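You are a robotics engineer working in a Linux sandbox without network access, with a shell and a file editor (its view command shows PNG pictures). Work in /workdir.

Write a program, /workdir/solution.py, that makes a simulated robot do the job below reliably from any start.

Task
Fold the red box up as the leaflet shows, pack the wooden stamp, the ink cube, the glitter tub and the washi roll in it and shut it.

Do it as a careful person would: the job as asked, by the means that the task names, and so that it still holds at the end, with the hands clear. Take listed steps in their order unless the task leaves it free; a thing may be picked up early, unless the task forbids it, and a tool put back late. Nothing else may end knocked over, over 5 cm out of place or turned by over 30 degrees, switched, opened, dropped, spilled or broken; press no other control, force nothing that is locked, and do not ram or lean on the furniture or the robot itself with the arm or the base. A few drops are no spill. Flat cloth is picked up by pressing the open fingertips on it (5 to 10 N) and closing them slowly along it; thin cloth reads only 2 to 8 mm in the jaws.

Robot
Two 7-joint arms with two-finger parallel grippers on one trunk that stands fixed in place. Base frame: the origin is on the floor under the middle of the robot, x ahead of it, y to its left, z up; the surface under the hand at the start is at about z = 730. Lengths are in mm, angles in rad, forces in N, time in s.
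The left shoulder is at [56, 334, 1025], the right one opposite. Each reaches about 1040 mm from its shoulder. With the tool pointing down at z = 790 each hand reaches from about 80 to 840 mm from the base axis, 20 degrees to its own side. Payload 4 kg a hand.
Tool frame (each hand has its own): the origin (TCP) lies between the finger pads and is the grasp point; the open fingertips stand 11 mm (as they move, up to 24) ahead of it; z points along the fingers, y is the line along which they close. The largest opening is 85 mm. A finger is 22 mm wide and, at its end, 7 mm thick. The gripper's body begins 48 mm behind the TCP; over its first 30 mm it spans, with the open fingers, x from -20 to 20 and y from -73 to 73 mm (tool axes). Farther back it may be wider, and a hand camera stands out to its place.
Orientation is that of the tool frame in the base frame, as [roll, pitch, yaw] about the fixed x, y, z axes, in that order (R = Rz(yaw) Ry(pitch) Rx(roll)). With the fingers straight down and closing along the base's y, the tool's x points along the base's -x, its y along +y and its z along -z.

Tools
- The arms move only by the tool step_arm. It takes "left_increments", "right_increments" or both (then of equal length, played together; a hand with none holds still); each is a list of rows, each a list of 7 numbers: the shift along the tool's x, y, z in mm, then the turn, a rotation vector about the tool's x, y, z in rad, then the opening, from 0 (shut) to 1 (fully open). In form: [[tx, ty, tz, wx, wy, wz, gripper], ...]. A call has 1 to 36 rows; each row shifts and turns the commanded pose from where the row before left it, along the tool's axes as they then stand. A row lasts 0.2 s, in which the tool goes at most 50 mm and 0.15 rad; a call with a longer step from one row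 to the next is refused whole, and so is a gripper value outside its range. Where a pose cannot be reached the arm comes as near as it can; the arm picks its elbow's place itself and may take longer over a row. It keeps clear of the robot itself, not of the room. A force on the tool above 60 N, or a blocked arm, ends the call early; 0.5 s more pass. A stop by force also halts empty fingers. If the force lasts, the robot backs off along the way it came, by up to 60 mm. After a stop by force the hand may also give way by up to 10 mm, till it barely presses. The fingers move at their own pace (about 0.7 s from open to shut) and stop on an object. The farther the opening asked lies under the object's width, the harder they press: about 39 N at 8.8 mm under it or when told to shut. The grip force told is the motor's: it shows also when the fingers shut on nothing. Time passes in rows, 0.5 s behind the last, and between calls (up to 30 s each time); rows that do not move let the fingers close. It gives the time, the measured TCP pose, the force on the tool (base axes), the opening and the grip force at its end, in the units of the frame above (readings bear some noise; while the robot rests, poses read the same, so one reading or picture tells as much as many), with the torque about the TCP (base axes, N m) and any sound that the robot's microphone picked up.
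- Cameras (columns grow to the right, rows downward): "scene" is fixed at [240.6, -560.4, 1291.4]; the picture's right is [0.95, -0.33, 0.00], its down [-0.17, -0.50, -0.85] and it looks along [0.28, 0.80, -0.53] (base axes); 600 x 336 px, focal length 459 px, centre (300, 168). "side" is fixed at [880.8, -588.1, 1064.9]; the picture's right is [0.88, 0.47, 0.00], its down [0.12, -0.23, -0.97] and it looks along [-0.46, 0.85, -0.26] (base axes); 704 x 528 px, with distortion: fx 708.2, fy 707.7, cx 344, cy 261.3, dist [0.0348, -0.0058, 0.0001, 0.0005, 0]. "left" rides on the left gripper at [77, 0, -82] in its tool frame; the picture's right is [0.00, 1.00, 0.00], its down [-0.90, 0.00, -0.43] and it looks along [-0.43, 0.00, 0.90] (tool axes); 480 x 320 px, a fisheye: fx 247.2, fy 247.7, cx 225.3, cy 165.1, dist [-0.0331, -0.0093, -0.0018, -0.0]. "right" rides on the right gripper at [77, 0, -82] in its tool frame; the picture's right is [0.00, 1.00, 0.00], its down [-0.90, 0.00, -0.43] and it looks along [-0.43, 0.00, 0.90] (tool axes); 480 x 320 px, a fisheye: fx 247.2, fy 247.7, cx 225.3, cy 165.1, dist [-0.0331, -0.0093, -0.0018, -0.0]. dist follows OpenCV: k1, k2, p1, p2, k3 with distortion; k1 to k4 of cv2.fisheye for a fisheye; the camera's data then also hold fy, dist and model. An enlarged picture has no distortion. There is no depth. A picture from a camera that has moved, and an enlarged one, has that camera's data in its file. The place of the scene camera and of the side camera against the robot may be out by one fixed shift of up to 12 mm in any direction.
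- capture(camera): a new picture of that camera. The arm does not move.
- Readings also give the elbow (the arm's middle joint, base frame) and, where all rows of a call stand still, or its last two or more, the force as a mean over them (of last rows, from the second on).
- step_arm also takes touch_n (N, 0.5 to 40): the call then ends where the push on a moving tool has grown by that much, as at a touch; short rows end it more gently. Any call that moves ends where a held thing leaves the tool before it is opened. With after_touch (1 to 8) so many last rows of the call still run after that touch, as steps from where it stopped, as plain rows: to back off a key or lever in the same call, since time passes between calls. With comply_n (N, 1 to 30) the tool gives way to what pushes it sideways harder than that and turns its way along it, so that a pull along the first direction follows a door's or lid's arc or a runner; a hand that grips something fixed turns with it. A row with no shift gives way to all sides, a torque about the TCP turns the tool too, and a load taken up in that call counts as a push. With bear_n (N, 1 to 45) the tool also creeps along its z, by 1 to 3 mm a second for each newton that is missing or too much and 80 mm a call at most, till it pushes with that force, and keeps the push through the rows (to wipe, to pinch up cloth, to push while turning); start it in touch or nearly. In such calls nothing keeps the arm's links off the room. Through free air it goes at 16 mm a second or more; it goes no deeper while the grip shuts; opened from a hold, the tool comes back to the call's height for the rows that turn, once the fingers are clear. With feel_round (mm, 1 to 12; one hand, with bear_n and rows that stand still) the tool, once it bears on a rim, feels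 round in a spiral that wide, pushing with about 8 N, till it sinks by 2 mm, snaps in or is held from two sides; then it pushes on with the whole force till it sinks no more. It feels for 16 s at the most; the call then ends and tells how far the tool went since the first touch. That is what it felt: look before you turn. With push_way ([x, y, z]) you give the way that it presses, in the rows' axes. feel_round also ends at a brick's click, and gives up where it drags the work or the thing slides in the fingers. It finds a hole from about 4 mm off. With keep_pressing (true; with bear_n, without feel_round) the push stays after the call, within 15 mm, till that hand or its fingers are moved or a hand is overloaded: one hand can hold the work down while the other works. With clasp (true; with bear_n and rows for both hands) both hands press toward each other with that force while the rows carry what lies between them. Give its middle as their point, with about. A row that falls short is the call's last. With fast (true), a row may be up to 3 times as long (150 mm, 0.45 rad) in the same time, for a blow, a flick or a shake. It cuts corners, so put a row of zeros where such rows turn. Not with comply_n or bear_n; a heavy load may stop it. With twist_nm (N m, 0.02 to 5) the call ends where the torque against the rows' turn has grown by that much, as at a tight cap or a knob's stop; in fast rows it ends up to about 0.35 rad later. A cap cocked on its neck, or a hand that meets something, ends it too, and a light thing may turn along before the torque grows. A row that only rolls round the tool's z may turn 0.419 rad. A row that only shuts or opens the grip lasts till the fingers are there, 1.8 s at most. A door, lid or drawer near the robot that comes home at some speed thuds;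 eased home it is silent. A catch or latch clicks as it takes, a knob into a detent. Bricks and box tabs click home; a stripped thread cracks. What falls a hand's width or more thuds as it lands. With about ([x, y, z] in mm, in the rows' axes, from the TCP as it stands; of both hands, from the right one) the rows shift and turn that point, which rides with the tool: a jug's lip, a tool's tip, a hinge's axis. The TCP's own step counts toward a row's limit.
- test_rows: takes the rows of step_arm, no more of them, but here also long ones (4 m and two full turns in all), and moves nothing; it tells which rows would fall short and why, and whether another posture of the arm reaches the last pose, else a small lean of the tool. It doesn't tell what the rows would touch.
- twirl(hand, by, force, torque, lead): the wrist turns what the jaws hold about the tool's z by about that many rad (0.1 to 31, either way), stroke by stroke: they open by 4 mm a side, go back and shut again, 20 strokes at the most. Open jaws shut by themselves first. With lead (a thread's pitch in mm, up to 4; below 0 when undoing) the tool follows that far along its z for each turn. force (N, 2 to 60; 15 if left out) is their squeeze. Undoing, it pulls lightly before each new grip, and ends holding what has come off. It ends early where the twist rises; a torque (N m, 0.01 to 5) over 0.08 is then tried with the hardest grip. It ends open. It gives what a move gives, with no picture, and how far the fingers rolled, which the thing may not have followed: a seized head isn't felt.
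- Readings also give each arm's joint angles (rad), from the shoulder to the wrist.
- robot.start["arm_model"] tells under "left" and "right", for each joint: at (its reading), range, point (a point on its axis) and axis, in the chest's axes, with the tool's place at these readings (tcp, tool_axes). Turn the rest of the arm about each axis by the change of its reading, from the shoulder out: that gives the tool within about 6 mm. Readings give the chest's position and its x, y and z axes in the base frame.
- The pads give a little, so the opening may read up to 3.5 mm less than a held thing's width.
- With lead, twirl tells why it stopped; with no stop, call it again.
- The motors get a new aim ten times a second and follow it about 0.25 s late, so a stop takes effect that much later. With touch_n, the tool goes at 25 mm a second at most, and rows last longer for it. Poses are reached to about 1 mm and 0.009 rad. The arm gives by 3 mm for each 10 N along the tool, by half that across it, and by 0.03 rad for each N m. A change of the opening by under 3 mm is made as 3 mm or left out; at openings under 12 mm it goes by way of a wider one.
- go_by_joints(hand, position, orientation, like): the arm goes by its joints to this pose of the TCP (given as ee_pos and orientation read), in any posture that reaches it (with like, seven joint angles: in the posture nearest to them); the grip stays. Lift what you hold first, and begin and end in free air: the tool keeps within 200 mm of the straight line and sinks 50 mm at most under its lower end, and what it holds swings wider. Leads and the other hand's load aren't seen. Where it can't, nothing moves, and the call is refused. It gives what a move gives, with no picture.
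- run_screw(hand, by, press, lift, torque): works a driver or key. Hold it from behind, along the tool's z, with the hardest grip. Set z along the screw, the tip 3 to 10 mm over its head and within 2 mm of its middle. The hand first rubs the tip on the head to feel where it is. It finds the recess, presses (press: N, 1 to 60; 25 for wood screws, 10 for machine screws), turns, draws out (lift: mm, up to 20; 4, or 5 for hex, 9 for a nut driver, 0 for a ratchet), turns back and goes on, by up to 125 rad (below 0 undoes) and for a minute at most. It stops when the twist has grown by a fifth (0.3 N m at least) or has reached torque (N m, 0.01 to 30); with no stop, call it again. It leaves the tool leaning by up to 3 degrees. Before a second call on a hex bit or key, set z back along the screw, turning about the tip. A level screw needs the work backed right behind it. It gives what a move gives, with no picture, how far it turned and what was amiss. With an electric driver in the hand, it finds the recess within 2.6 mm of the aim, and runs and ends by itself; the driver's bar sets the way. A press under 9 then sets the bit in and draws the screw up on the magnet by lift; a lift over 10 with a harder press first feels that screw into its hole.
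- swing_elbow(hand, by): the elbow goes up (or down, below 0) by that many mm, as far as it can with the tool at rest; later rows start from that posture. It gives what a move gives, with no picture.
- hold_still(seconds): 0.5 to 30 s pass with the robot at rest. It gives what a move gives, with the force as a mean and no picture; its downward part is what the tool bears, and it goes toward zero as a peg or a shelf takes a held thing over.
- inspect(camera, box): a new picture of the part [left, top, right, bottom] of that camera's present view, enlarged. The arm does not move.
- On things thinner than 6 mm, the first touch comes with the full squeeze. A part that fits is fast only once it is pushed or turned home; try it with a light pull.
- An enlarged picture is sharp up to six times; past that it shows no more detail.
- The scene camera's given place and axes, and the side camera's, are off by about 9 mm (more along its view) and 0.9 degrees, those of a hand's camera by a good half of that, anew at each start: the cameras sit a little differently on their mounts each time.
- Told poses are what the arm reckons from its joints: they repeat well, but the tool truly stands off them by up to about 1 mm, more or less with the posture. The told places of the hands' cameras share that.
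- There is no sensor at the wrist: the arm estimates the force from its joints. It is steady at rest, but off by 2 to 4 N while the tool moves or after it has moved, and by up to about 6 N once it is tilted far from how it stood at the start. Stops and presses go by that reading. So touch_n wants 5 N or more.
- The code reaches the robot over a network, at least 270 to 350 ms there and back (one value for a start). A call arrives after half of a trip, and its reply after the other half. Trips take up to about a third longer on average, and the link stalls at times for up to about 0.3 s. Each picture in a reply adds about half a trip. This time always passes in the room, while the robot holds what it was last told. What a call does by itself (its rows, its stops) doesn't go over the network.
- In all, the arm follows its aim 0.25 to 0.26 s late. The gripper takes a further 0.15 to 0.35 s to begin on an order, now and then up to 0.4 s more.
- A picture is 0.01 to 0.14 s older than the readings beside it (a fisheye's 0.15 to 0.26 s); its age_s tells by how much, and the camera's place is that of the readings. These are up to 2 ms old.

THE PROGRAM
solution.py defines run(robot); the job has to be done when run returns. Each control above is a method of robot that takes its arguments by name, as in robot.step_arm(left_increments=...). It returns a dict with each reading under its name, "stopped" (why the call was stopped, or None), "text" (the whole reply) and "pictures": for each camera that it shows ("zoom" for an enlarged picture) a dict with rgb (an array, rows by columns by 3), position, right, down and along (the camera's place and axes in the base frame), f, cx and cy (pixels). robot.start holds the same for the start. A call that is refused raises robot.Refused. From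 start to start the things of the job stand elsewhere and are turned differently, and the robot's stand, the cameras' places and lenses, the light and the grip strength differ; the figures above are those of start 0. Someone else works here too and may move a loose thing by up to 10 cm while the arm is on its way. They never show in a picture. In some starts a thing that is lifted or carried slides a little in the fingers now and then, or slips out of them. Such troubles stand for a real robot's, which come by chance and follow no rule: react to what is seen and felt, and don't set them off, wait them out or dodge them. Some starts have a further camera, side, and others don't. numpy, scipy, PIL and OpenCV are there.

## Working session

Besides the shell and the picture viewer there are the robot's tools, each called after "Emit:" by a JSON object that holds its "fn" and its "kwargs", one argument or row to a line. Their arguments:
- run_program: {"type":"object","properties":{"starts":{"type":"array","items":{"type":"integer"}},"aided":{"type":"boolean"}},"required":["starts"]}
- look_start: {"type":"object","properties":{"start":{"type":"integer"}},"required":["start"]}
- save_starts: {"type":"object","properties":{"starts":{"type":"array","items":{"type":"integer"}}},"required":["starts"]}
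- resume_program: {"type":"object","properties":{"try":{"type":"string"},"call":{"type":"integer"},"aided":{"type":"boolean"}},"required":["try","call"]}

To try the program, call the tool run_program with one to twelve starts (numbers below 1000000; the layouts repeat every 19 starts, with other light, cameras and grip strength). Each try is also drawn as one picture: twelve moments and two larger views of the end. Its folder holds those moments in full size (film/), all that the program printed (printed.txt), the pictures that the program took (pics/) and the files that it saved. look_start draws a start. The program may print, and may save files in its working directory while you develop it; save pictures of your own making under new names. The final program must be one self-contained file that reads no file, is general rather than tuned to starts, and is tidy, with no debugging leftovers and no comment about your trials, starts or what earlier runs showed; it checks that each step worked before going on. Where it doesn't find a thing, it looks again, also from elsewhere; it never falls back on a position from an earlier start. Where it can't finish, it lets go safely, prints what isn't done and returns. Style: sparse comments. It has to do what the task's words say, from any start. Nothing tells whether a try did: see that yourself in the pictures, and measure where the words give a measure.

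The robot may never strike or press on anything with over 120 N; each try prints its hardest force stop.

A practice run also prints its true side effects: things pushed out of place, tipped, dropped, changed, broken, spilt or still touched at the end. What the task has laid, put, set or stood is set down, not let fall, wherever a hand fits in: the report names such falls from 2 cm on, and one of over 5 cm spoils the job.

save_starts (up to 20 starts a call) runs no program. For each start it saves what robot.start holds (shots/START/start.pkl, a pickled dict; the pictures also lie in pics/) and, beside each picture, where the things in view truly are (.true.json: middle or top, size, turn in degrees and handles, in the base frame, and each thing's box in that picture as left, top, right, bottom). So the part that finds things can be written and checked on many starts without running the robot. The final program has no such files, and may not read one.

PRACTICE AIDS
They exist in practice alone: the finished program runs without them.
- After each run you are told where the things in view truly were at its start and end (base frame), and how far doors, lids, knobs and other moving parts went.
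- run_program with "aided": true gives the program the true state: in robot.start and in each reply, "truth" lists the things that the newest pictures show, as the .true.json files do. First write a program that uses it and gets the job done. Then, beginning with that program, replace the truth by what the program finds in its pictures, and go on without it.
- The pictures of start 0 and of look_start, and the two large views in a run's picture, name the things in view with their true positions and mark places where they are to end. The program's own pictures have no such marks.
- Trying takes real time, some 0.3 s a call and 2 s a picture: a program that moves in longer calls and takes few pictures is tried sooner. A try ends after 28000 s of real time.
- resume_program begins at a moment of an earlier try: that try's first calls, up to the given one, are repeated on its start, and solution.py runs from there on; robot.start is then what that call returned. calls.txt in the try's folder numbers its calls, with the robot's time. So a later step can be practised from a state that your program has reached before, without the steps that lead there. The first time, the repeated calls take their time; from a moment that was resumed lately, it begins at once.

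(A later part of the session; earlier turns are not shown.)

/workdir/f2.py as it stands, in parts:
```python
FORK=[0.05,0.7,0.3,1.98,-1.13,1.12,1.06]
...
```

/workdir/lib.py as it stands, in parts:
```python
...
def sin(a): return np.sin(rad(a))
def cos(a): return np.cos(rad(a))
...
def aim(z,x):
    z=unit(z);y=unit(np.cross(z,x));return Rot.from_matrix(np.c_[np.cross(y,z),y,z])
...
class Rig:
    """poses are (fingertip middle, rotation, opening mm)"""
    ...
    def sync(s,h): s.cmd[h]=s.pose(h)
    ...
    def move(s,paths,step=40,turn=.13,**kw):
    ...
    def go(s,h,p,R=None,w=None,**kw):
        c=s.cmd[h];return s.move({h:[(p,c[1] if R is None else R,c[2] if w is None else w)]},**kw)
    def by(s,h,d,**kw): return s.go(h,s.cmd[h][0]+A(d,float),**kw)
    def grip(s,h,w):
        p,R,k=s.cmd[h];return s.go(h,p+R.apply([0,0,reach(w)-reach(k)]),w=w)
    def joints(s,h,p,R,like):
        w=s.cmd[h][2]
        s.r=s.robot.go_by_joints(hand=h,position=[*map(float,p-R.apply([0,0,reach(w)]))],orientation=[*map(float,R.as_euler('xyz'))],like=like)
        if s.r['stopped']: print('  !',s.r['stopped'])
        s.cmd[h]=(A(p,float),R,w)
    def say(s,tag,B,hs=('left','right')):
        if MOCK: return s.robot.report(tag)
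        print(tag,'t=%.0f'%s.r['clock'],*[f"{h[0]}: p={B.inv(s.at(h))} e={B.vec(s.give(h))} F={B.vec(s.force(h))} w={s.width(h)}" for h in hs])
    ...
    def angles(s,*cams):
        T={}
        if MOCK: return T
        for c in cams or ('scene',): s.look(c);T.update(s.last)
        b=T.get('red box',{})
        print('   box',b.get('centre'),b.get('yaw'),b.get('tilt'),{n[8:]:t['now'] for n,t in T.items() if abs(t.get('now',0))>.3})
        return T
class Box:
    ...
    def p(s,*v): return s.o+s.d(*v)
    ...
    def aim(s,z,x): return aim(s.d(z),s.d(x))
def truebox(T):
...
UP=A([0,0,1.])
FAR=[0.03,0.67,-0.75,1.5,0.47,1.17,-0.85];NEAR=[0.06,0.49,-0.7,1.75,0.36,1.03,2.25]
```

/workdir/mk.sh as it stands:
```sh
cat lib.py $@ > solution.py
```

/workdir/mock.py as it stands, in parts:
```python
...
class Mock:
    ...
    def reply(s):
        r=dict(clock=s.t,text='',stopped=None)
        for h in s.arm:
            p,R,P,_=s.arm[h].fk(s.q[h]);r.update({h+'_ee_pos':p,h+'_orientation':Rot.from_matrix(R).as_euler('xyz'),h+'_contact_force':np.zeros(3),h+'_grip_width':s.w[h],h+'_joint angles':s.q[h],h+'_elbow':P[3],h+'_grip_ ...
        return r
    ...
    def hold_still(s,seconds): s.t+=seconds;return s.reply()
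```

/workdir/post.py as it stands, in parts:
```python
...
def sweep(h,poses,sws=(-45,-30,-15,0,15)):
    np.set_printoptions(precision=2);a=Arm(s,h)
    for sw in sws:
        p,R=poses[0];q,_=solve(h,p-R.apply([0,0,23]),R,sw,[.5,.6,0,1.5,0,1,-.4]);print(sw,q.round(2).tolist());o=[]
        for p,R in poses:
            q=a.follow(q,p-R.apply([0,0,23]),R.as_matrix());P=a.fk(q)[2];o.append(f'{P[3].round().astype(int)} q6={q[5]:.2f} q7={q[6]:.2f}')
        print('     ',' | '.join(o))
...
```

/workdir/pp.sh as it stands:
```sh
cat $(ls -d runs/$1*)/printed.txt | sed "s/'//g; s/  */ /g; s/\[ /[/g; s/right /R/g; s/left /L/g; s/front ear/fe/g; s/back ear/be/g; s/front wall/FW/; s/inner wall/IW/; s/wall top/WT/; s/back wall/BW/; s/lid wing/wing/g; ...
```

View /workdir/runs/025_start2/film.png

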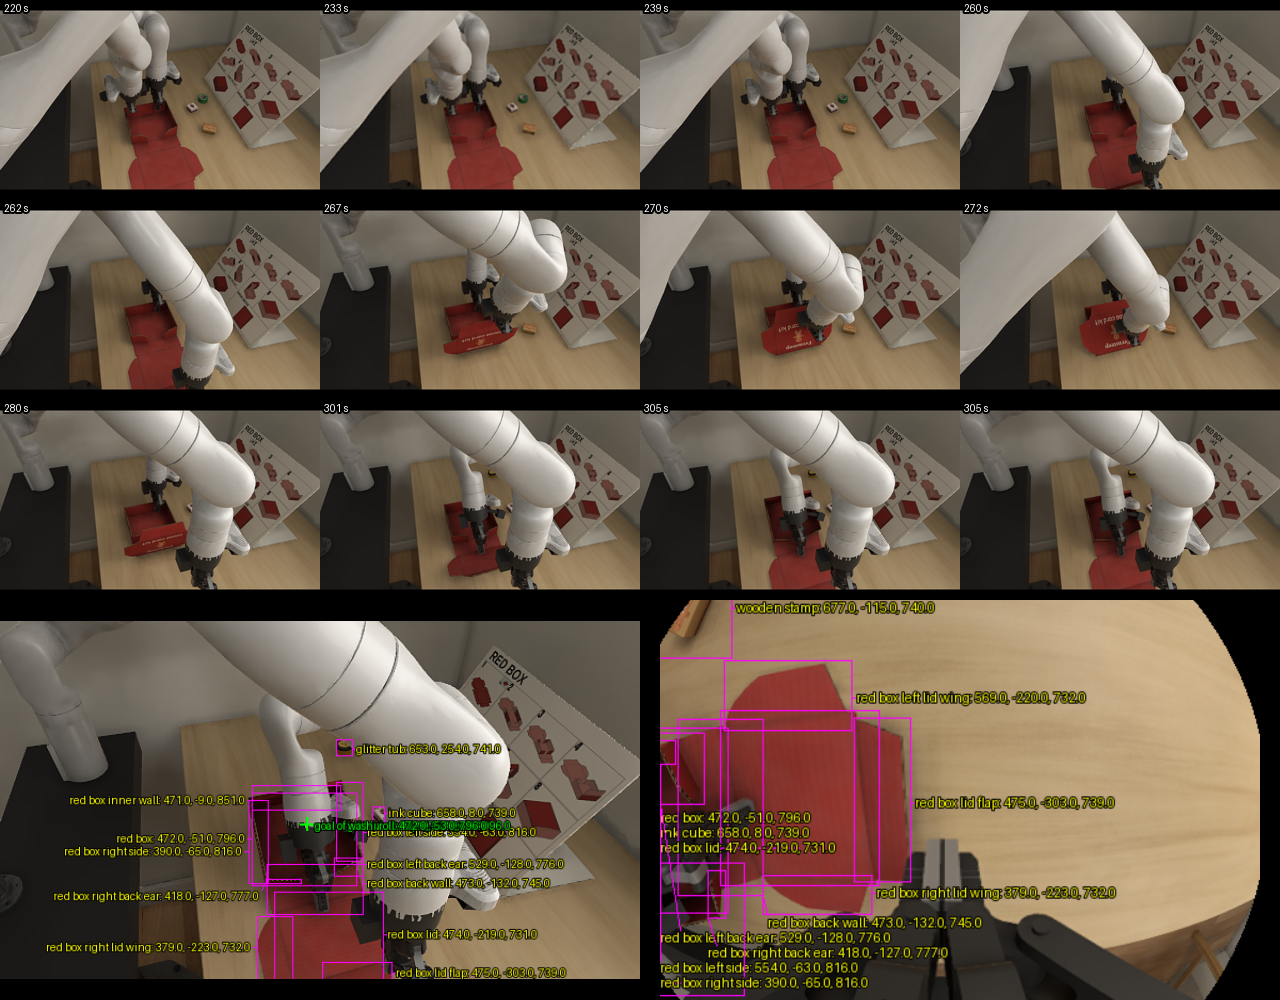

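```bash
cd /workdir && cat mock.py post.py; sed -n 170,182p runs/024_start2/calls.txt; sh pp.sh 024 | tail -22; sh pp.sh 022 | grep -A1 -E '^(in|up|pinch)'
```

```text
import pickle,sys,copy
import numpy as np
from scipy.spatial.transform import Rotation as Rot
from lib import Arm,reach,A
def parts(w):
    # boxes in tool frame about the TCP: (x0,x1,yhalf,d0,d1) d measured back from the closed tip
    k=w/2;t=23.6-reach(w)
    return [(-11,11,13+k,t,45+t),(-20,20,33+k*.9,45+t,60+t),(-20,20,48+k*.55,60+t,75+t),(-20,20,62+k*.25,75,105),(-56,-36,15,110,165),(60,102,15,100,145),(36,80,12,130,150),(38,80,47,165,205)]
NAMES=['finger','link1','link2','link3','block','cam','bracket','module','body','wrist','forearm','upper']
def pts(w):
    P=[];N=[]
    for i,(a,b,y,d0,d1) in enumerate(parts(w)):
        G=np.stack(np.meshgrid(np.linspace(a,b,4),np.linspace(-y,y,7),23.6-np.linspace(d0,d1,4)),-1).reshape(-1,3);P.append(G);N+=[i]*len(G)
    for i,(r,d0,d1) in enumerate(((38,79,165),(42,165,333))):
        th=np.linspace(0,2*np.pi,16,endpoint=False)
        for d in np.linspace(d0,d1,6): P.append(np.c_[r*np.cos(th),r*np.sin(th),0*th+23.6-d]);N+=[8+i]*16
    return np.concatenate(P),A(N)
def seg(X,a,b):
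    t=np.clip((X-a)@(b-a)/((b-a)@(b-a)),0,1);return np.linalg.norm(X-a-t[:,None]*(b-a),axis=1)
def sdf(X,p,R,P,w):
    L=(X-p)@R;D=[]
    for a,b,y,d0,d1 in parts(w):
        q=abs(L-[(a+b)/2,0,23.6-(d0+d1)/2])-[(b-a)/2,y,(d1-d0)/2];D.append(np.linalg.norm(np.maximum(q,0),axis=1)+np.minimum(q.max(1),0))
    for r,d0,d1 in ((38,79,165),(42,165,333)):
        q=np.c_[np.hypot(L[:,0],L[:,1])-r,abs(L[:,2]-23.6+(d0+d1)/2)-(d1-d0)/2];D.append(np.linalg.norm(np.maximum(q,0),axis=1)+np.minimum(q.max(1),0))
    D.append(seg(X,P[5],P[3])-46);D.append(seg(X,P[3],P[1])-50)
    return A(D)
class Mock:
    class Refused(Exception): pass
    mock=True
    def __init__(s,k=2):
        s.start=pickle.load(open(f'shots/{k}/start.pkl','rb'));s.arm={h:Arm(s.start,h) for h in ('left','right')}
        s.q={h:A(s.start[h+'_joint angles']) for h in s.arm};s.w={h:85. for h in s.arm};s.t=0;s.cmd={h:s.arm[h].fk(s.q[h])[:2] for h in s.arm};s.reset();s.start.update(s.reply())
    def reset(s): s.st=dict(hand=(999,),arm=999,ymax=-999,ymin=999,xmax=0,lim=9,q6=9,q4=9,err=0,zlow=999)
    def report(s,tag):
        t=s.st;print(f"  [{tag}] hand {t['hand']} arms {t['arm']:.0f} y {t['ymin']:.0f}..{t['ymax']:.0f} xmax {t['xmax']:.0f} zlow {t['zlow']:.0f} lim {t['lim']:.2f} |q6| {t['q6']:.2f} q4 {t['q4']:.2f} err {t['err']:.1f}",*[(np.round(s.q[h],2).tolist(),np.round(s.arm[h].fk(s.q[h])[2][3]).astype(int).tolist()) for h in s.arm]);s.reset()
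    def check(s):
        F={h:s.arm[h].fk(s.q[h]) for h in s.arm};t=s.st
        for h,o in (('left','right'),('right','left')):
            X,N=pts(s.w[h]);X=X@F[h][1].T+F[h][0];D=sdf(X,*F[o][:3],s.w[o]);i,j=np.unravel_index(D.argmin(),D.shape)
            if D[i,j]<t['hand'][0]: t['hand']=(int(D[i,j]),h[0]+NAMES[N[j]],o[0]+NAMES[i])
            P=F[h][2];Y=np.r_[np.linspace(P[5],P[3],12),np.linspace(P[3],P[1],12)];Q=F[o][2]
            t['arm']=min(t['arm'],seg(Y,Q[5],Q[3]).min()-92,seg(Y,Q[3],Q[1]).min()-96)
            t['ymax']=max(t['ymax'],X[:,1].max(),P[3][1]+55,P[5][1]+50);t['ymin']=min(t['ymin'],X[:,1].min(),P[3][1]-55,P[5][1]-50);t['xmax']=max(t['xmax'],X[:,0].max())
            t['zlow']=min(t['zlow'],X[N>0,2].min()-730)
            t['lim']=min(t['lim'],(s.arm[h].lim[:,1]-s.q[h]).min(),(s.q[h]-s.arm[h].lim[:,0]).min());t['q6']=min(t['q6'],abs(s.q[h][5]));t['q4']=min(t['q4'],s.q[h][3])
    def reply(s):
        r=dict(clock=s.t,text='',stopped=None)
        for h in s.arm:
            p,R,P,_=s.arm[h].fk(s.q[h]);r.update({h+'_ee_pos':p,h+'_orientation':Rot.from_matrix(R).as_euler('xyz'),h+'_contact_force':np.zeros(3),h+'_grip_width':s.w[h],h+'_joint angles':s.q[h],h+'_elbow':P[3],h+'_grip_force':0})
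        return r
    def step_arm(s,**kw):
        rows={h:kw[h+'_increments'] for h in s.arm if h+'_increments' in kw}
        for i in range(len(next(iter(rows.values())))):
            for h,v in rows.items():
                p,R=s.cmd[h];r=A(v[i]);p=p+R@r[:3];R=R@Rot.from_rotvec(r[3:6]).as_matrix();s.cmd[h]=p,R;s.w[h]=r[6]*85
                assert np.linalg.norm(r[:3])<=50 and np.linalg.norm(r[3:6])<=.15
                a=s.arm[h];p0,R0=a.fk(s.q[h])[:2];rv=Rot.from_matrix(R0.T@R).as_rotvec()
                if np.linalg.norm(p-p0)+np.linalg.norm(rv)>1e-3:
                    for t in (.33,.66,1): s.q[h]=a.step(s.q[h],p0+(p-p0)*t,R0@Rot.from_rotvec(rv*t).as_matrix(),n=2)
                s.st['err']=max(s.st['err'],np.linalg.norm(a.fk(s.q[h])[0]-p))
            s.check();s.t+=.2
        s.t+=.9;return s.reply()
    def go_by_joints(s,hand,position,orientation,like):
        R=Rot.from_euler('xyz',orientation).as_matrix();a=s.arm[hand];q=a.follow(A(like,float),A(position),R)
        for _ in range(60):
            n=np.linalg.svd(a.fk(q)[3])[2][-1];q=a.step(q+n*(n@(A(like)-q))*.5,A(position),R,n=2)
        q0=s.q[hand]
        for t in np.linspace(0,1,12): s.q[hand]=q0+(q-q0)*t;s.check()
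        s.cmd[hand]=A(position),R;s.t+=5;return s.reply()
    def hold_still(s,seconds): s.t+=seconds;return s.reply()
import pickle
from lib import *
s=pickle.load(open('shots/2/start.pkl','rb'))
def solve(h,p,R,swing,q0):
    a=Arm(s,h);q=A(q0,float)
    q=a.step(q,A(p,float),R.as_matrix(),n=40)
    def sw(q):
        P=a.fk(q)[2];u=unit(P[5]-P[1]);e=P[3]-P[1];e-=u*(e@u);up=unit(A([0,0,1])-u*u[2]);out=np.cross(up,u)*(1 if h=='left' else -1)
        return np.degrees(np.arctan2(e@out,e@up))
    for i in range(200):
        J=a.fk(q)[3];n=np.linalg.svd(J)[2][-1]
        d=(sw(q+1e-3*n)-sw(q))/1e-3;q=q+n*np.clip((swing-sw(q))/d,-.05,.05);q=a.step(q,A(p,float),R.as_matrix(),n=3)
    return q,a.fk(q)[2][3]
if __name__=='__main__':
  np.set_printoptions(precision=2)
  for sw in (0,20,35,50):
    print(sw,*solve('left',[500,110,930],aim([0,0,-1],[1,0,0]),sw,[.5,.6,0,1.5,0,1,-.4]),*solve('right',[420,-110,930],aim([0,0,-1],[-1,0,0]),sw,[.8,.7,0,1.7,.2,.6,2]),*solve('right',[500,-110,930],aim([0,0,-1],[1,0,0]),sw,[-.5,.6,0,1.5,0,1,.4]))
  for k in range(19):
    t=pickle.load(open(f'shots/{k}/start.pkl','rb'));print(k,t['left_joint angles'],t['right_joint angles'],t['chest position'])
def sweep(h,poses,sws=(-45,-30,-15,0,15)):
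    np.set_printoptions(precision=2);a=Arm(s,h)
    for sw in sws:
        p,R=poses[0];q,_=solve(h,p-R.apply([0,0,23]),R,sw,[.5,.6,0,1.5,0,1,-.4]);print(sw,q.round(2).tolist());o=[]
        for p,R in poses:
            q=a.follow(q,p-R.apply([0,0,23]),R.as_matrix());P=a.fk(q)[2];o.append(f'{P[3].round().astype(int)} q6={q[5]:.2f} q7={q[6]:.2f}')
        print('     ',' | '.join(o))
def lean(B,toward,deg,cam): return B.aim(-sin(deg)*A(toward)-cos(deg)*UP,cam)
170 362.3 s capture
171 373.3 s hold_still
172 377.1 s step_arm
173 379.7 s step_arm
174 381.1 s step_arm
175 381.4 s capture
176 381.9 s capture
177 382.4 s capture
178 384.2 s step_arm
179 385.3 s step_arm
180 386.8 s step_arm
181 388.4 s step_arm
182 390.1 s step_arm
 box [480, -36, 732.0] 179.0 0 {Lwing: 95.6, Rbe: 78.2, Rwing: 95.1, Lbe: 73, Rside: 89.4, Lside: 89.4, WT: 90.3}
hold t=349 l: p=[-2.1 140.7 5. ] e=[-2.1 0.7 18.3] F=[6. -10.8 26.8] w=0.0 r: p=[-0.1 309.9 99.6] e=[-0.1 -0.1 -0.4] F=[-1.3 -1.8 -1. ] w=0.0
 pre 11.0 [1. -16. 3.5] 2.0
pry t=356 l: p=[-2.2 140.8 5. ] e=[-2.2 0.8 18.3] F=[5.6 -10.4 26.6] w=0.0 r: p=[-0. 269.6 38.6] e=[-0. 4.5 6.7] F=[-0.2 7.2 16.9] w=0.0
 box [482, -39, 732.0] 179.0 0 {flap: 78.2, Lbe: 73, Rbe: 78.2, Lwing: 95.6, Rwing: 95.1, Lside: 89.4, Rside: 89.4, IW: 88.9}
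over t=362 l: p=[-2.2 140.9 5. ] e=[-2.2 0.9 18.3] F=[5.5 -10.5 26.9] w=0.0 r: p=[0.2 235.2 6.7] e=[0.2 0.3 0.6] F=[-1.6 1.1 2.6] w=0.0
 box [482, -39, 732.0] 179.0 0 {flap: 171.7, Lbe: 73, Rbe: 78.2, Rwing: 95.1, Lwing: 95.6, Lside: 89.4, Rside: 89.4, IW: 88.9}
 box [482, -39, 732.0] 179.0 0 {flap: 103.3, Lbe: 73, Rbe: 78.2, Lwing: 95.6, Rwing: 95.1, Lside: 89.4, Rside: 89.4, WT: 90.2}
 box [482, -39, 732.0] 179.0 0 {flap: 103.3, Lbe: 73, Rbe: 78.2, Lwing: 95.6, Rwing: 95.1, Lside: 89.4, Rside: 89.4, WT: 90.2}
hold t=388 l: p=[-2.9 -7.9 13.5] e=[-2.9 4.1 26.7] F=[7.6 -0.6 49.3] w=0.0 r: p=[0.2 275.6 99.3] e=[0.2 0.6 -0.7] F=[-1.4 -0.2 -1.3] w=0.0
 pre 7.3 [1.4 -10.1 6.8] 0.3
pry t=394 l: p=[-3.2 -7.7 13.2] e=[-3.2 4.3 26.4] F=[7.4 -0.2 48.2] w=0.0 r: p=[0.3 233.1 74.7] e=[0.3 0. -0.5] F=[-1.9 -0.3 -0.6] w=0.0
 box [482, -39, 731.0] 179.0 0 {IW: 85.4, WT: 94.8, FW: 90, flap: 103.3, Lside: 89.8, Rside: 89.8, Lbe: 73, Rbe: 78.2, Rwing: 95.1}
 box [482, -39, 731.0] 179.0 0 {flap: 103.3, IW: 85.4, WT: 94.8, FW: 90, Lside: 89.8, Rside: 89.8, Lbe: 73, Rbe: 78.2}
up t=418 l: p=[-3.4 -6.9 13.2] e=[-3.4 5.1 26.4] F=[7.2 0.6 47.3] w=0.0 r: p=[-0.6 134.7 130.9] e=[-0.6 -0.3 0.5] F=[-1.6 -2.8 -0.1] w=0.0
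 box [482, -39, 731.0] 179.0 0 {IW: 85.4, WT: 94.8, FW: 89.9, Lside: 89.8, Rside: 89.8, Lbe: 73, Rbe: 78.2, Rwing: 95.1}
slide t=420 l: p=[-3.5 -6.9 13.2] e=[-3.5 5.1 26.4] F=[7. 0.3 47.4] w=0.0 r: p=[-0. 106.1 82.6] e=[-0. -0.4 0.1] F=[-1.4 -1.5 1.5] w=0.0
 box [482, -39, 731.0] 179.0 0 {IW: 85.4, WT: 94.8, FW: 89.9, Lside: 89.8, Rside: 89.8, Lbe: 73, Rbe: 78.2, Rwing: 95.1}
slide t=422 l: p=[-3.5 -6.9 13.2] e=[-3.5 5.1 26.4] F=[6.9 0.1 47.4] w=0.0 r: p=[-0.6 77.8 35. ] e=[-0.6 -0.2 0. ] F=[-1.2 -2.4 -0.6] w=0.0
 box [482, -39, 731.0] 179.0 0 {IW: 85.4, WT: 94.8, FW: 89.9, Rbe: 78.2, Lbe: 73, Lside: 89.8, Rside: 89.8, Rwing: 95.1}
 box [482, -39, 731.0] 179.0 0 {IW: 85.3, flap: 82.7, WT: 94.9, FW: 89.9, Lside: 89.8, Rside: 89.8, Lbe: 73, Rbe: 78.2}
 box [482, -38, 732.0] 179.0 0 {flap: 83.3, WT: 95, IW: 85.1, FW: 89.5, Lfe: 89.6, Lside: 89.8, Lwing: 95.6, Rwing: 95.1, Rside: 89.8}
in t=199 l: p=[-45.8 -114.9 17.4] e=[-0.8 -1.2 0.1] F=[1.7 -3.9 1. ] w=32.3 r: p=[-1.4 40.1 3.3] e=[-2.7 0.2 16.6] F=[3.2 3.8 37.1] w=0.0
 box [472, -32, 731.0] -179.0 0 {IW: 125.9, WT: 10.7, Lfe: 75.1, FW: 5.2, Rbe: 78.4, Lbe: 73.2, Rside: 77.3, Lside: 76.8, Rfe: 75.9}
up t=207 l: p=[-46.1 -58.9 39. ] e=[-1.1 4.4 19. ] F=[7. -1.8 33.1] w=29.9 r: p=[-1.8 40. 3.3] e=[-3. 0.1 16.6] F=[2.2 3.5 35.9] w=0.0
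 box [472, -32, 731.0] -179.0 0 {Lfe: 90.9, WT: 15, IW: 109.4, FW: 90.6, Rbe: 78.4, Lbe: 73.2, Lside: 82.6, Rside: 82.6, Rfe: 90.9}
pinch t=211 l: p=[-46.1 -63. 30. ] e=[-1.1 4. 10. ] F=[1.9 1.4 17.7] w=22.4 r: p=[-1.8 40.1 3.4] e=[-3. 0.2 16.7] F=[2.4 3.6 36.5] w=0.0
 box [472, -32, 731.0] -179.0 0 {Lfe: 89.6, WT: 31, IW: 118.5, FW: 89.6, Rbe: 78.4, Lbe: 73.2, Lside: 85.7, Rside: 85.7, Rfe: 89.6}
```

```bash
cd /workdir && cat > f4.py <<'EOF'
def roll(B,a,cam=1): return B.aim([0,-sin(a),-cos(a)],[cam,0,0])
def rock_back(g,B,to=92,cam=1):
    w=B.K
    def at(a,k=0,z=12):
        y,u=-68-71.5,z-1.3
        return B.p(0,71.5+y*cos(a)+u*sin(a),1.3-y*sin(a)+u*cos(a)),roll(B,a,cam),k
    g.move({w:[at(0,36,100),at(0,36)]});g.grip(w,0);g.r=g.robot.hold_still(seconds=1);g.say('pinch',B,[w]);g.angles()
    for a0,a1 in ((0,20),(20,45),(45,to)):
        g.move({w:[at(a) for a in np.linspace(a0,a1,9)[1:]]},step=12,turn=.07);g.say('rock',B,[w]);g.angles()
    g.r=g.robot.hold_still(seconds=10);g.say('held',B,[w])
    g.move({w:[at(a) for a in np.linspace(to,0,20)]},step=12,turn=.07);g.say('level',B,[w]);g.angles()
    g.grip(w,36);g.by(w,UP*80);g.grip(w,0);g.angles()
def brace(B,lean=25): return B.aim([0,sin(lean),-cos(lean)],[0,-1,0])
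def shut_lid(g,B,cam=1):
    w,h=B.K,B.F;RH=brace(B);RL=roll(B,35,cam)
    g.move({w:[(B.p(0,-20,200),roll(B,0,cam),0),(B.p(0,280,220),roll(B,0,cam),0),(B.p(0,280,40),RL,0)]})
    g.move({h:[(B.p(0,-76,110),RH,70),(B.p(0,-76,58),RH,70)]});g.go(h,B.p(0,-76,44),step=5);g.say('brace',B);g.angles()
    g.move({w:[(B.p(0,200,35),RL,0),(B.p(0,125,25),RL,0),(B.p(0,105,28),RL,0),(B.p(0,78,35),RL,0)]},step=12);g.say('wall',B);g.angles()
    g.r=g.robot.hold_still(seconds=5)
    def at(a,r=95): return B.p(0,71.5-r*sin(a)+9*cos(a),49.3+r*cos(a)+9*sin(a)),roll(B,np.interp(a,[0,90],[35,15]),cam),0
    g.move({w:[at(10,30),at(20)]},step=12);g.say('slid',B);g.angles()
    for a0,a1 in ((20,50),(50,68),(68,78),(78,92)):
        g.move({w:[at(a) for a in np.linspace(a0,a1,5)[1:]]},step=6);g.say('lid%d'%a1,B);g.angles('scene',h)
EOF
cat > t.py <<'EOF'
from mock import *
for f in ('lib','f1','f2','f3','f4'): exec(open(f+'.py').read())
r=Mock();g=Rig(r);B=Box(470,-35,180)
g.grip('left',0);g.grip('right',0)
g.joints('right',B.p(0,100,200),B.aim(-UP,[1,0,0]),NEAR);g.joints('left',B.p(0,-220,200),B.aim(-UP,[-1,0,0]),FAR);g.say('j',B)
rock_back(g,B)
g.go('right',B.p(0,100,200));
for like in ([0.03,0.67,-0.75,1.5,0.47,1.17,0.7],[0.03,0.67,-0.75,1.5,0.47,1.17,-2.4]):
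  g.joints('left',B.p(0,-76,150),brace(B),like);g.say('j',B)
g.joints('left',B.p(0,-76,150),brace(B),[0.03,0.67,-0.75,1.5,0.47,1.17,0.7]);g.say('j',B)
shut_lid(g,B)
print(r.arm['left'].lim)
EOF
python3 t.py
```

```text
  [j] hand (196, 'lcam', 'rlink3') arms 228 y -434..432 xmax 574 zlow 245 lim 0.21 |q6| 1.14 q4 1.35 err 0.0 ([-0.2, 0.51, -0.8, 1.66, 0.4, 1.14, -0.71], [258, 377, 1393]) ([-0.01, 0.53, -0.69, 1.6, 0.36, 1.15, 2.37], [268, -339, 1391])
  [pinch] hand (46, 'llink3', 'rmodule') arms 91 y -373..432 xmax 572 zlow 56 lim 0.76 |q6| 0.88 q4 1.39 err 0.0 ([-0.2, 0.51, -0.8, 1.66, 0.4, 1.14, -0.71], [258, 377, 1393]) ([0.44, 0.95, -0.52, 1.46, 0.55, 0.88, 2.01], [371, -191, 1271])
  [rock] hand (59, 'llink3', 'rwrist') arms 155 y -371..432 xmax 572 zlow 62 lim 0.81 |q6| 0.56 q4 1.49 err 0.0 ([-0.2, 0.51, -0.8, 1.66, 0.4, 1.14, -0.71], [258, 377, 1393]) ([0.07, 0.86, -0.75, 1.72, 0.47, 0.56, 2.2], [375, -316, 1303])
  [rock] hand (125, 'llink3', 'rlink3') arms 247 y -563..432 xmax 572 zlow 94 lim 0.52 |q6| 0.36 q4 1.66 err 0.0 ([-0.2, 0.51, -0.8, 1.66, 0.4, 1.14, -0.71], [258, 377, 1393]) ([-0.48, 1.07, -1.13, 1.93, 0.45, 0.36, 2.53], [381, -508, 1231])
  [rock] hand (171, 'llink3', 'rlink3') arms 403 y -731..432 xmax 572 zlow 75 lim -0.11 |q6| 0.36 q4 1.66 err 0.0 ([-0.2, 0.51, -0.8, 1.66, 0.4, 1.14, -0.71], [258, 377, 1393]) ([-1.05, 2.02, -1.48, 1.79, 0.42, 0.82, 3.16], [239, -668, 849])
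  [held] hand (999,) arms 999 y 999..-999 xmax 0 zlow 999 lim 9.00 |q6| 9.00 q4 9.00 err 0.0 ([-0.2, 0.51, -0.8, 1.66, 0.4, 1.14, -0.71], [258, 377, 1393]) ([-1.05, 2.02, -1.48, 1.79, 0.42, 0.82, 3.16], [239, -668, 849])
  [level] hand (48, 'llink3', 'rwrist') arms 150 y -731..432 xmax 572 zlow 57 lim -0.11 |q6| 0.36 q4 1.46 err 0.0 ([-0.2, 0.51, -0.8, 1.66, 0.4, 1.14, -0.71], [258, 377, 1393]) ([0.44, 0.95, -0.52, 1.46, 0.55, 0.88, 2.01], [371, -191, 1272])
  [j] hand (46, 'llink3', 'rmodule') arms 95 y -394..432 xmax 572 zlow 58 lim 0.68 |q6| 0.74 q4 1.40 err 0.0 ([0.24, 0.51, -0.14, 1.8, -0.51, 0.74, -1.57], [260, 286, 1392]) ([-0.01, 0.53, -0.69, 1.6, 0.36, 1.15, 2.37], [268, -339, 1390])
  [j] hand (109, 'lblock', 'rlink3') arms 230 y -394..466 xmax 532 zlow 157 lim 0.68 |q6| 0.69 q4 1.60 err 0.0 ([-0.27, 0.73, -0.98, 1.78, 0.34, 0.69, -2.31], [326, 411, 1341]) ([-0.01, 0.53, -0.69, 1.6, 0.36, 1.15, 2.37], [268, -339, 1390])
  [j] hand (109, 'lblock', 'rlink3') arms 230 y -394..466 xmax 532 zlow 157 lim 0.68 |q6| 0.69 q4 1.60 err 0.0 ([0.24, 0.51, -0.14, 1.8, -0.51, 0.74, -1.57], [260, 286, 1392]) ([-0.01, 0.53, -0.69, 1.6, 0.36, 1.15, 2.37], [268, -339, 1390])
  [brace] hand (-5, 'rlink3', 'lblock') arms 121 y -668..341 xmax 541 zlow 58 lim -0.29 |q6| 0.44 q4 1.37 err 0.0 ([0.19, 0.74, -0.24, 1.88, -0.6, 0.44, -1.39], [339, 282, 1336]) ([-0.92, 1.0, -0.82, 1.84, 0.13, 0.71, 3.35], [267, -613, 1257])
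  [wall] hand (133, 'lfinger', 'rfinger') arms 392 y -663..337 xmax 541 zlow 43 lim -0.28 |q6| 0.35 q4 1.86 err 0.0 ([0.19, 0.74, -0.24, 1.88, -0.6, 0.44, -1.39], [339, 282, 1336]) ([-0.45, 0.96, -0.79, 1.97, 0.03, 0.35, 3.06], [364, -486, 1271])
  [slid] hand (105, 'lblock', 'rfinger') arms 348 y -536..337 xmax 541 zlow 65 lim 0.01 |q6| 0.37 q4 1.87 err 0.0 ([0.19, 0.74, -0.24, 1.88, -0.6, 0.44, -1.39], [339, 282, 1336]) ([-0.36, 0.68, -0.82, 1.87, -0.05, 0.6, 2.88], [300, -428, 1356])
  [lid50] hand (61, 'lblock', 'rlink2') arms 271 y -477..337 xmax 541 zlow 76 lim 0.19 |q6| 0.44 q4 1.81 err 0.0 ([0.19, 0.74, -0.24, 1.88, -0.6, 0.44, -1.39], [339, 282, 1336]) ([-0.07, 0.67, -0.66, 1.81, 0.02, 0.59, 2.69], [316, -356, 1357])
  [lid68] hand (30, 'rlink3', 'lblock') arms 229 y -405..337 xmax 541 zlow 76 lim 0.38 |q6| 0.44 q4 1.77 err 0.0 ([0.19, 0.74, -0.24, 1.88, -0.6, 0.44, -1.39], [339, 282, 1336]) ([0.08, 0.69, -0.56, 1.77, 0.07, 0.58, 2.59], [326, -315, 1350])
  [lid78] hand (14, 'lblock', 'rlink3') arms 208 y -365..337 xmax 541 zlow 76 lim 0.48 |q6| 0.44 q4 1.76 err 0.0 ([0.19, 0.74, -0.24, 1.88, -0.6, 0.44, -1.39], [339, 282, 1336]) ([0.15, 0.72, -0.5, 1.76, 0.1, 0.58, 2.54], [332, -295, 1344])
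  [lid92] hand (8, 'lblock', 'rlink3') arms 187 y -343..337 xmax 541 zlow 76 lim 0.53 |q6| 0.44 q4 1.74 err 0.0 ([0.19, 0.74, -0.24, 1.88, -0.6, 0.44, -1.39], [339, 282, 1336]) ([0.23, 0.75, -0.44, 1.74, 0.14, 0.57, 2.49], [339, -271, 1334])
[[-3.1  3.1]
 [-2.2  2.2]
 [-3.1  3.1]
 [ 0.   2.5]
 [-3.1  3.1]
 [-2.   2. ]
 [-3.1  3.1]]
```

```bash
cd /workdir && cat > t2.py <<'EOF'
from post import *
B=Box(470,-35,180)
def roll(B,a,cam=1): return B.aim([0,-sin(a),-cos(a)],[cam,0,0])
for cam in (-1,1):
  print('cam',cam)
  P=[(B.p(0,71.5-139.5*cos(a)+10.7*sin(a),1.3+139.5*sin(a)+10.7*cos(a)),roll(B,a,cam)) for a in (0,30,60,92)]
  sweep('right',P,(-30,-15,0,15))
EOF
python3 t2.py
```

```text
cam -1
-30 [1.09, 0.96, 0.67, 1.49, -0.68, 0.94, -0.21]
      [ 226  -26 1263] q6=0.94 q7=-0.21 | [ 281 -179 1349] q6=0.78 q7=0.53 | [ 361 -304 1317] q6=1.20 q7=1.19 | [ 439 -437 1171] q6=1.68 q7=1.48
-15 [0.93, 0.89, 0.36, 1.48, -0.38, 0.84, -0.44]
      [ 263  -71 1287] q6=0.84 q7=-0.44 | [ 315 -259 1352] q6=0.55 q7=0.27 | [ 360 -456 1292] q6=0.72 q7=1.01 | [ 375 -590 1126] q6=1.17 q7=1.25
0 [0.73, 0.87, 0.02, 1.47, -0.02, 0.8, -0.71]
      [ 303 -118 1294] q6=0.80 q7=-0.71 | [ 345 -323 1334] q6=0.42 q7=-0.15 | [ 359 -571 1198] q6=0.38 q7=0.34 | [ 287 -681  977] q6=0.79 q7=0.63
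15 [0.55, 0.91, -0.31, 1.46, 0.34, 0.83, -0.98]
      [ 345 -163 1286] q6=0.83 q7=-0.98 | [ 367 -365 1310] q6=0.41 q7=-0.57 | [ 358 -600 1148] q6=0.37 q7=-0.16 | [ 252 -679  889] q6=0.78 q7=0.20
cam 1
-30 [1.09, 0.96, 0.67, 1.49, -0.68, 0.94, 2.93]
      [ 226  -26 1263] q6=0.94 q7=2.93 | [ 281 -179 1349] q6=0.78 q7=3.67 | [ 361 -304 1317] q6=1.20 q7=4.33 | [ 439 -438 1171] q6=1.68 q7=4.62
-15 [0.93, 0.89, 0.36, 1.48, -0.38, 0.84, 2.7]
      [ 263  -71 1287] q6=0.84 q7=2.70 | [ 315 -259 1352] q6=0.55 q7=3.42 | [ 360 -456 1292] q6=0.72 q7=4.16 | [ 375 -590 1126] q6=1.17 q7=4.39
0 [0.73, 0.87, 0.02, 1.47, -0.02, 0.8, 2.44]
      [ 303 -118 1294] q6=0.80 q7=2.44 | [ 345 -323 1334] q6=0.42 q7=2.99 | [ 359 -571 1198] q6=0.38 q7=3.48 | [ 287 -681  977] q6=0.79 q7=3.77
15 [0.55, 0.91, -0.31, 1.46, 0.34, 0.83, 2.17]
      [ 345 -163 1286] q6=0.83 q7=2.17 | [ 367 -365 1310] q6=0.41 q7=2.57 | [ 358 -600 1148] q6=0.37 q7=2.98 | [ 252 -679  889] q6=0.78 q7=3.35
```

View /workdir/start0/pics/000_side.png

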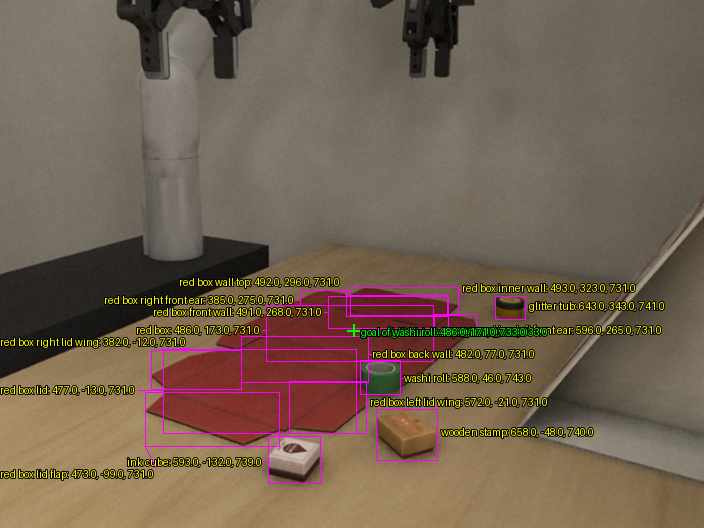

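```bash
cd /workdir && sed -i 's/cam=1/cam=-1/g; s/^def brace.*/ROCK=[0.98,0.91,0.46,1.48,-0.48,0.87,-0.36]\ndef brace(B,lean=35): return roll(B,-lean)/; s/RH,70)/RH,0)/g; s/B.p(0,-20,200),roll(B,0,cam),0),(B.p(0,280,220)/B.p(0,-68,230),roll(B,0,cam),0),(B.p(0,280,230)/; s/-76/-75/g' f4.py && cat > e.py <<'EOF'
def run(robot):
    g=Rig(robot);B=Box(482,-39,179);w,h='left','right'
    for k in g.cmd: g.cmd[k]=(g.cmd[k][0],g.cmd[k][1],0);g.sync(k)
    if not MOCK: g.say('start',B)
    g.go(w,B.p(0,-100,200));g.joints(w,B.p(0,-230,130),brace(B),FORK)
    g.go(h,B.p(0,200,150));g.joints(h,B.p(0,0,150),roll(B,0),ROCK);g.say('j',B)
    rock_back(g,B)
    if not MOCK: B=truebox(g.angles('scene',w,h))
    shut_lid(g,B)
    g.go(h,B.p(0,-40,44),step=5);g.say('press',B);g.angles()
    g.by(h,UP*30,step=5);g.say('lift',B);g.angles()
    g.by(h,UP*100);g.angles();g.by(w,UP*50);g.angles()
EOF
cat > t.py <<'EOF'
from mock import *
for f in ('lib','f1','f2','f3','f4','e'): exec(open(f+'.py').read())
r=Mock();g=Rig(r);B=Box(470,-35,180)
g.grip('left',0);g.grip('right',0)
g.joints('right',B.p(0,300,120),B.aim(-UP,[1,0,0]),NEAR);g.joints('left',B.p(0,100,80),B.aim(-UP,[-1,0,0]),FAR);g.say('j',B)
r.start.update(r.reply())
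run(r)
EOF
python3 t.py | cut -c1-130; sh mk.sh f1.py f2.py f3.py f4.py e.py
```

```text
  [j] hand (76, 'llink3', 'rlink3') arms 112 y -491..422 xmax 609 zlow 125 lim 0.21 |q6| 0.87 q4 1.07 err 0.0 ([0.59, 1.01, -0.62,
  [j] hand (108, 'llink3', 'rlink3') arms 142 y -491..432 xmax 590 zlow 145 lim 0.32 |q6| 0.87 q4 1.17 err 0.0 ([0.15, 0.6, 0.4, 1
  [pinch] hand (84, 'lfinger', 'rlink3') arms 242 y -168..432 xmax 590 zlow 56 lim 0.65 |q6| 0.88 q4 1.39 err 0.0 ([0.15, 0.6, 0.4
  [rock] hand (95, 'lfinger', 'rlink3') arms 271 y -226..432 xmax 590 zlow 62 lim 0.65 |q6| 0.67 q4 1.49 err 0.0 ([0.15, 0.6, 0.4,
  [rock] hand (140, 'lfinger', 'rlink3') arms 385 y -375..432 xmax 590 zlow 94 lim 0.60 |q6| 0.63 q4 1.76 err 0.0 ([0.15, 0.6, 0.4
  [rock] hand (197, 'lfinger', 'rfinger') arms 535 y -586..432 xmax 590 zlow 75 lim 0.57 |q6| 0.76 q4 1.79 err 0.0 ([0.15, 0.6, 0.
  [held] hand (999,) arms 999 y 999..-999 xmax 0 zlow 999 lim 9.00 |q6| 9.00 q4 9.00 err 0.0 ([0.15, 0.6, 0.4, 1.88, -0.95, 1.11, 
  [level] hand (91, 'lfinger', 'rlink3') arms 261 y -586..432 xmax 590 zlow 57 lim 0.57 |q6| 0.63 q4 1.45 err 0.0 ([0.15, 0.6, 0.4
  [brace] hand (84, 'lfinger', 'rlink3') arms 229 y -560..432 xmax 590 zlow 58 lim 0.63 |q6| 0.81 q4 1.18 err 0.0 ([0.4, 0.78, 0.2
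  [wall] hand (132, 'lfinger', 'rfinger') arms 410 y -549..277 xmax 587 zlow 43 lim 0.56 |q6| 0.80 q4 1.87 err 0.0 ([0.4, 0.78, 0.
  [slid] hand (103, 'llink3', 'rfinger') arms 380 y -355..277 xmax 587 zlow 62 lim 0.56 |q6| 0.81 q4 1.88 err 0.0 ([0.4, 0.78, 0.2
  [lid50] hand (62, 'llink3', 'rfinger') arms 314 y -306..277 xmax 587 zlow 62 lim 0.63 |q6| 0.81 q4 1.81 err 0.0 ([0.4, 0.78, 0.2
  [lid68] hand (38, 'llink3', 'rlink2') arms 274 y -260..277 xmax 587 zlow 62 lim 0.63 |q6| 0.79 q4 1.77 err 0.0 ([0.4, 0.78, 0.24
  [lid78] hand (21, 'llink3', 'rlink2') arms 256 y -230..277 xmax 587 zlow 62 lim 0.63 |q6| 0.77 q4 1.75 err 0.0 ([0.4, 0.78, 0.24
  [lid92] hand (3, 'llink3', 'rlink3') arms 236 y -212..277 xmax 587 zlow 62 lim 0.63 |q6| 0.74 q4 1.73 err 0.0 ([0.4, 0.78, 0.24,
  [press] hand (-10, 'llink3', 'rlink3') arms 220 y -196..277 xmax 587 zlow 62 lim 0.63 |q6| 0.73 q4 1.71 err 0.0 ([0.4, 0.78, 0.2
  [lift] hand (-8, 'rlink3', 'llink3') arms 220 y -193..277 xmax 587 zlow 62 lim 0.63 |q6| 0.74 q4 1.69 err 0.0 ([0.4, 0.78, 0.24,
```

```bash
cd /workdir && sed -i 's/\[35,15\]/[35,30]/' f4.py && sed -i 's/B.p(0,-40,44)/B.p(0,-35,44)/' e.py && python3 t.py | cut -c1-130 | tail -4; sh mk.sh f1.py f2.py f3.py f4.py e.py
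```

```text
  [lid78] hand (39, 'llink3', 'rlink2') arms 324 y -277..277 xmax 587 zlow 62 lim 0.63 |q6| 0.74 q4 1.87 err 0.0 ([0.4, 0.78, 0.24
  [lid92] hand (28, 'llink3', 'rlink3') arms 316 y -270..277 xmax 587 zlow 62 lim 0.63 |q6| 0.69 q4 1.87 err 0.0 ([0.4, 0.78, 0.24
  [press] hand (15, 'llink3', 'rlink3') arms 305 y -263..277 xmax 587 zlow 62 lim 0.63 |q6| 0.67 q4 1.86 err 0.0 ([0.4, 0.78, 0.24
  [lift] hand (16, 'llink3', 'rlink3') arms 305 y -260..277 xmax 587 zlow 62 lim 0.63 |q6| 0.68 q4 1.84 err 0.0 ([0.4, 0.78, 0.24,
```

Emit:
{"fn": "resume_program", "kwargs": {
  "try": "024_start2",
  "call": 177,
  "aided": true
}}

```text
start 2: the program ran to its end; ended at 493 s after 55 calls; force stops 0; side effects: none; picture: runs/026_start2/film.png
truly, at the start (base frame, mm): red box middle [473.0, 32.0, 732.0], turned 177.0 degrees; wooden stamp middle [677.0, -115.0, 740.0], turned 57.0 degrees; red box inside top [473.0, 30.0, 733.0], turned 177.0 degrees; ink cube middle [658.0, 8.0, 739.0], turned -166.0 degrees; glitter tub middle [653.0, 254.0, 741.0], turned 74.0 degrees; washi roll middle [725.0, 47.0, 740.0], turned 58.0 degrees; red box left lid wing middle [558.0, -162.0, 731.0], turned to 0.0 degrees (shut 90.0, open 0.0); red box lid middle [463.0, -154.0, 731.0], turned to 0.1 degrees (shut 90.0, open 0.0); red box lid flap middle [459.0, -240.0, 731.0], turned to -0.0 degrees (shut 90.0, open 0.0); red box back wall middle [468.0, -64.0, 732.0], turned to -0.1 degrees (shut 90.0, open 0.0); red box left back ear middle [573.0, -69.0, 732.0], turned to -0.0 degrees (shut 90.0, open 0.0); red box right lid wing middle [368.0, -153.0, 731.0], turned to 0.0 degrees (shut 90.0, open 0.0); red box inner wall middle [480.0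, 182.0, 732.0], turned to 0.0 degrees (shut 90.0, open 0.0); red box wall top middle [479.0, 155.0, 732.0], turned to 0.0 degrees (shut 90.0, open 0.0); red box front wall middle [477.0, 127.0, 732.0], turned to -0.0 degrees (shut 90.0, open 0.0); red box right back ear middle [363.0, -58.0, 732.0], turned to -0.0 degrees (shut 90.0, open 0.0)
truly, at the end (base frame, mm): red box middle [479.0, -162.0, 731.0], turned -179.0 degrees; wooden stamp middle [677.0, -115.0, 740.0], turned 57.0 degrees; red box inside top [479.0, -163.0, 733.0], turned -179.0 degrees; ink cube middle [658.0, 8.0, 739.0], turned -166.0 degrees; glitter tub middle [653.0, 254.0, 741.0], turned 74.0 degrees; washi roll middle [725.0, 47.0, 740.0], turned 58.0 degrees; red box wall top middle [477.0, -93.0, 780.0], turned to 87.4 degrees (shut 90.0, open 0.0); red box front wall middle [477.0, -90.0, 756.0], turned to 89.4 degrees (shut 90.0, open 0.0); red box inner wall middle [477.0, -97.0, 756.0], turned to 91.7 degrees (shut 90.0, open 0.0); red box left side middle [561.0, -160.0, 756.0], turned to 89.1 degrees (shut 90.0, open 0.0); red box right side middle [397.0, -164.0, 756.0], turned to 89.2 degrees (shut 90.0, open 0.0); red box left back ear middle [537.0, -236.0, 756.0], turned to 73.3 degrees (shut 90.0, open 0.0); red box right back ear middle [425.0, -236.0, 756.0], turned to 78.5 degrees (shut 90.0, open 0.0); red box back wall middle [481.0, -257.0, 736.0], turned to 10.9 degrees (shut 90.0, open 0.0); red box left lid wing middle [559.0, -337.0, 782.0], turned to 95.3 degrees (shut 90.0, open 0.0); red box right lid wing middle [408.0, -341.0, 782.0], turned to 94.8 degrees (shut 90.0, open 0.0)
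truly, parts that move: red box left lid wing turns from 90 (shut) to 0 (open) degrees: 0 at the start, 0 to 159.8 on the way, 95.3 at the end; red box lid turns from 90 (shut) to 0 (open) degrees: 0.1 at the start, 0 to 22.9 on the way, 9.5 at the end; red box lid flap turns from 90 (shut) to 0 (open) degrees: -0 at the start, -0 to 172 on the way, 103.3 at the end; red box back wall turns from 90 (shut) to 0 (open) degrees: -0.1 at the start, -0.2 to 90.5 on the way, 10.9 at the end; red box left back ear turns from 90 (shut) to 0 (open) degrees: -0 at the start, -0 to 90 on the way, 73.3 at the end; red box right lid wing turns from 90 (shut) to 0 (open) degrees: 0 at the start, 0 to 159 on the way, 94.8 at the end; red box inner wall turns from 90 (shut) to 0 (open) degrees: 0 at the start, 0 to 117.4 on the way, 91.7 at the end; red box wall top turns from 90 (shut) to 0 (open) degrees: 0 at the start, 0 to 91.8 on the way, 87.4 at the end
k ear': 73.3, 'back wall': 10.9, 'left lid wing': 95.3}
lid68 t=477 l: p=[  0.1 -75.2  43.7] e=[ 0.1 -0.2 -0.3] F=[-0.1  1.7  0.8] w=0.0 r: p=[  0.3 -13.9  92.1] e=[ 0.3 -0.7 -1.1] F=[-2.1 -3.1  0.5] w=0.0
   box [479.0, -162.0, 731.0] -179.0 0 {'wall top': 87.4, 'front wall': 89.4, 'inner wall': 91.7, 'left front ear': 89.6, 'left side': 89.1, 'right side': 89.2, 'left back ear': 73.3, 'right back ear': 78.5, 'back wall': 10.9, 'lid': 9.5}
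lid78 t=480 l: p=[  0.1 -75.1  43.7] e=[ 0.1 -0.1 -0.3] F=[-0.2  1.7  0.6] w=0.0 r: p=[  0.5 -20.5  77.2] e=[ 0.5 -0.9 -0.7] F=[-3.5 -1.5 -1.5] w=0.0
   box [479.0, -162.0, 731.0] -179.0 0 {'wall top': 87.4, 'front wall': 89.4, 'inner wall': 91.7, 'left front ear': 89.6, 'left side': 89.1, 'right side': 89.2, 'right back ear': 78.5, 'left back ear': 73.3, 'back wall': 10.9, 'lid': 9.5}
lid92 t=483 l: p=[  0.1 -75.2  43.7] e=[ 0.1 -0.2 -0.3] F=[-0.4  1.8  0.6] w=0.0 r: p=[  0.1 -24.   54.5] e=[ 0.1 -0.3 -0.4] F=[-2.5 -2.8  0.1] w=0.0
   box [479.0, -162.0, 731.0] -179.0 0 {'wall top': 87.4, 'front wall': 89.4, 'inner wall': 91.7, 'left front ear': 89.6, 'left side': 89.1, 'right side': 89.2, 'left back ear': 73.3, 'right back ear': 78.5, 'back wall': 10.9, 'lid': 9.5}
press t=485 l: p=[  0.1 -75.1  43.7] e=[ 0.1 -0.1 -0.3] F=[-0.2  1.7  0.7] w=0.0 r: p=[  0.2 -36.3  43.8] e=[ 0.2 -1.3 -0.2] F=[-1.5 -2.8 -1.4] w=0.0
   box [479.0, -162.0, 731.0] -179.0 0 {'wall top': 87.4, 'front wall': 89.4, 'inner wall': 91.7, 'left front ear': 89.6, 'left side': 89.1, 'right side': 89.2, 'left back ear': 73.3, 'right back ear': 78.5, 'back wall': 10.9, 'lid': 9.5}
lift t=488 l: p=[  0.1 -75.1  43.7] e=[ 0.1 -0.1 -0.3] F=[-0.3  1.5  0.7] w=0.0 r: p=[  0.1 -35.7  73.3] e=[ 0.1 -0.7 -0.7] F=[-1.9 -2.4 -2.4] w=0.0
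   box [479.0, -162.0, 731.0] -179.0 0 {'wall top': 87.4, 'front wall': 89.4, 'inner wall': 91.7, 'left front ear': 89.6, 'left side': 89.1, 'right side': 89.2, 'left back ear': 73.3, 'right back ear': 78.5, 'back wall': 10.9, 'lid': 9.5}
   box [479.0, -162.0, 731.0] -179.0 0 {'wall top': 87.4, 'front wall': 89.4, 'inner wall': 91.7, 'left front ear': 89.6, 'left side': 89.1, 'right side': 89.2, 'left back ear': 73.3, 'right back ear': 78.5, 'back wall': 10.9, 'left lid wing': 95.3}
   box [479.0, -162.0, 731.0] -179.0 0 {'wall top': 87.4, 'front wall': 89.4, 'inner wall': 91.7, 'left front ear': 89.6, 'left side': 89.1, 'right side': 89.2, 'left back ear': 73.3, 'right back ear': 78.5, 'back wall': 10.9, 'left lid wing': 95.3}
```

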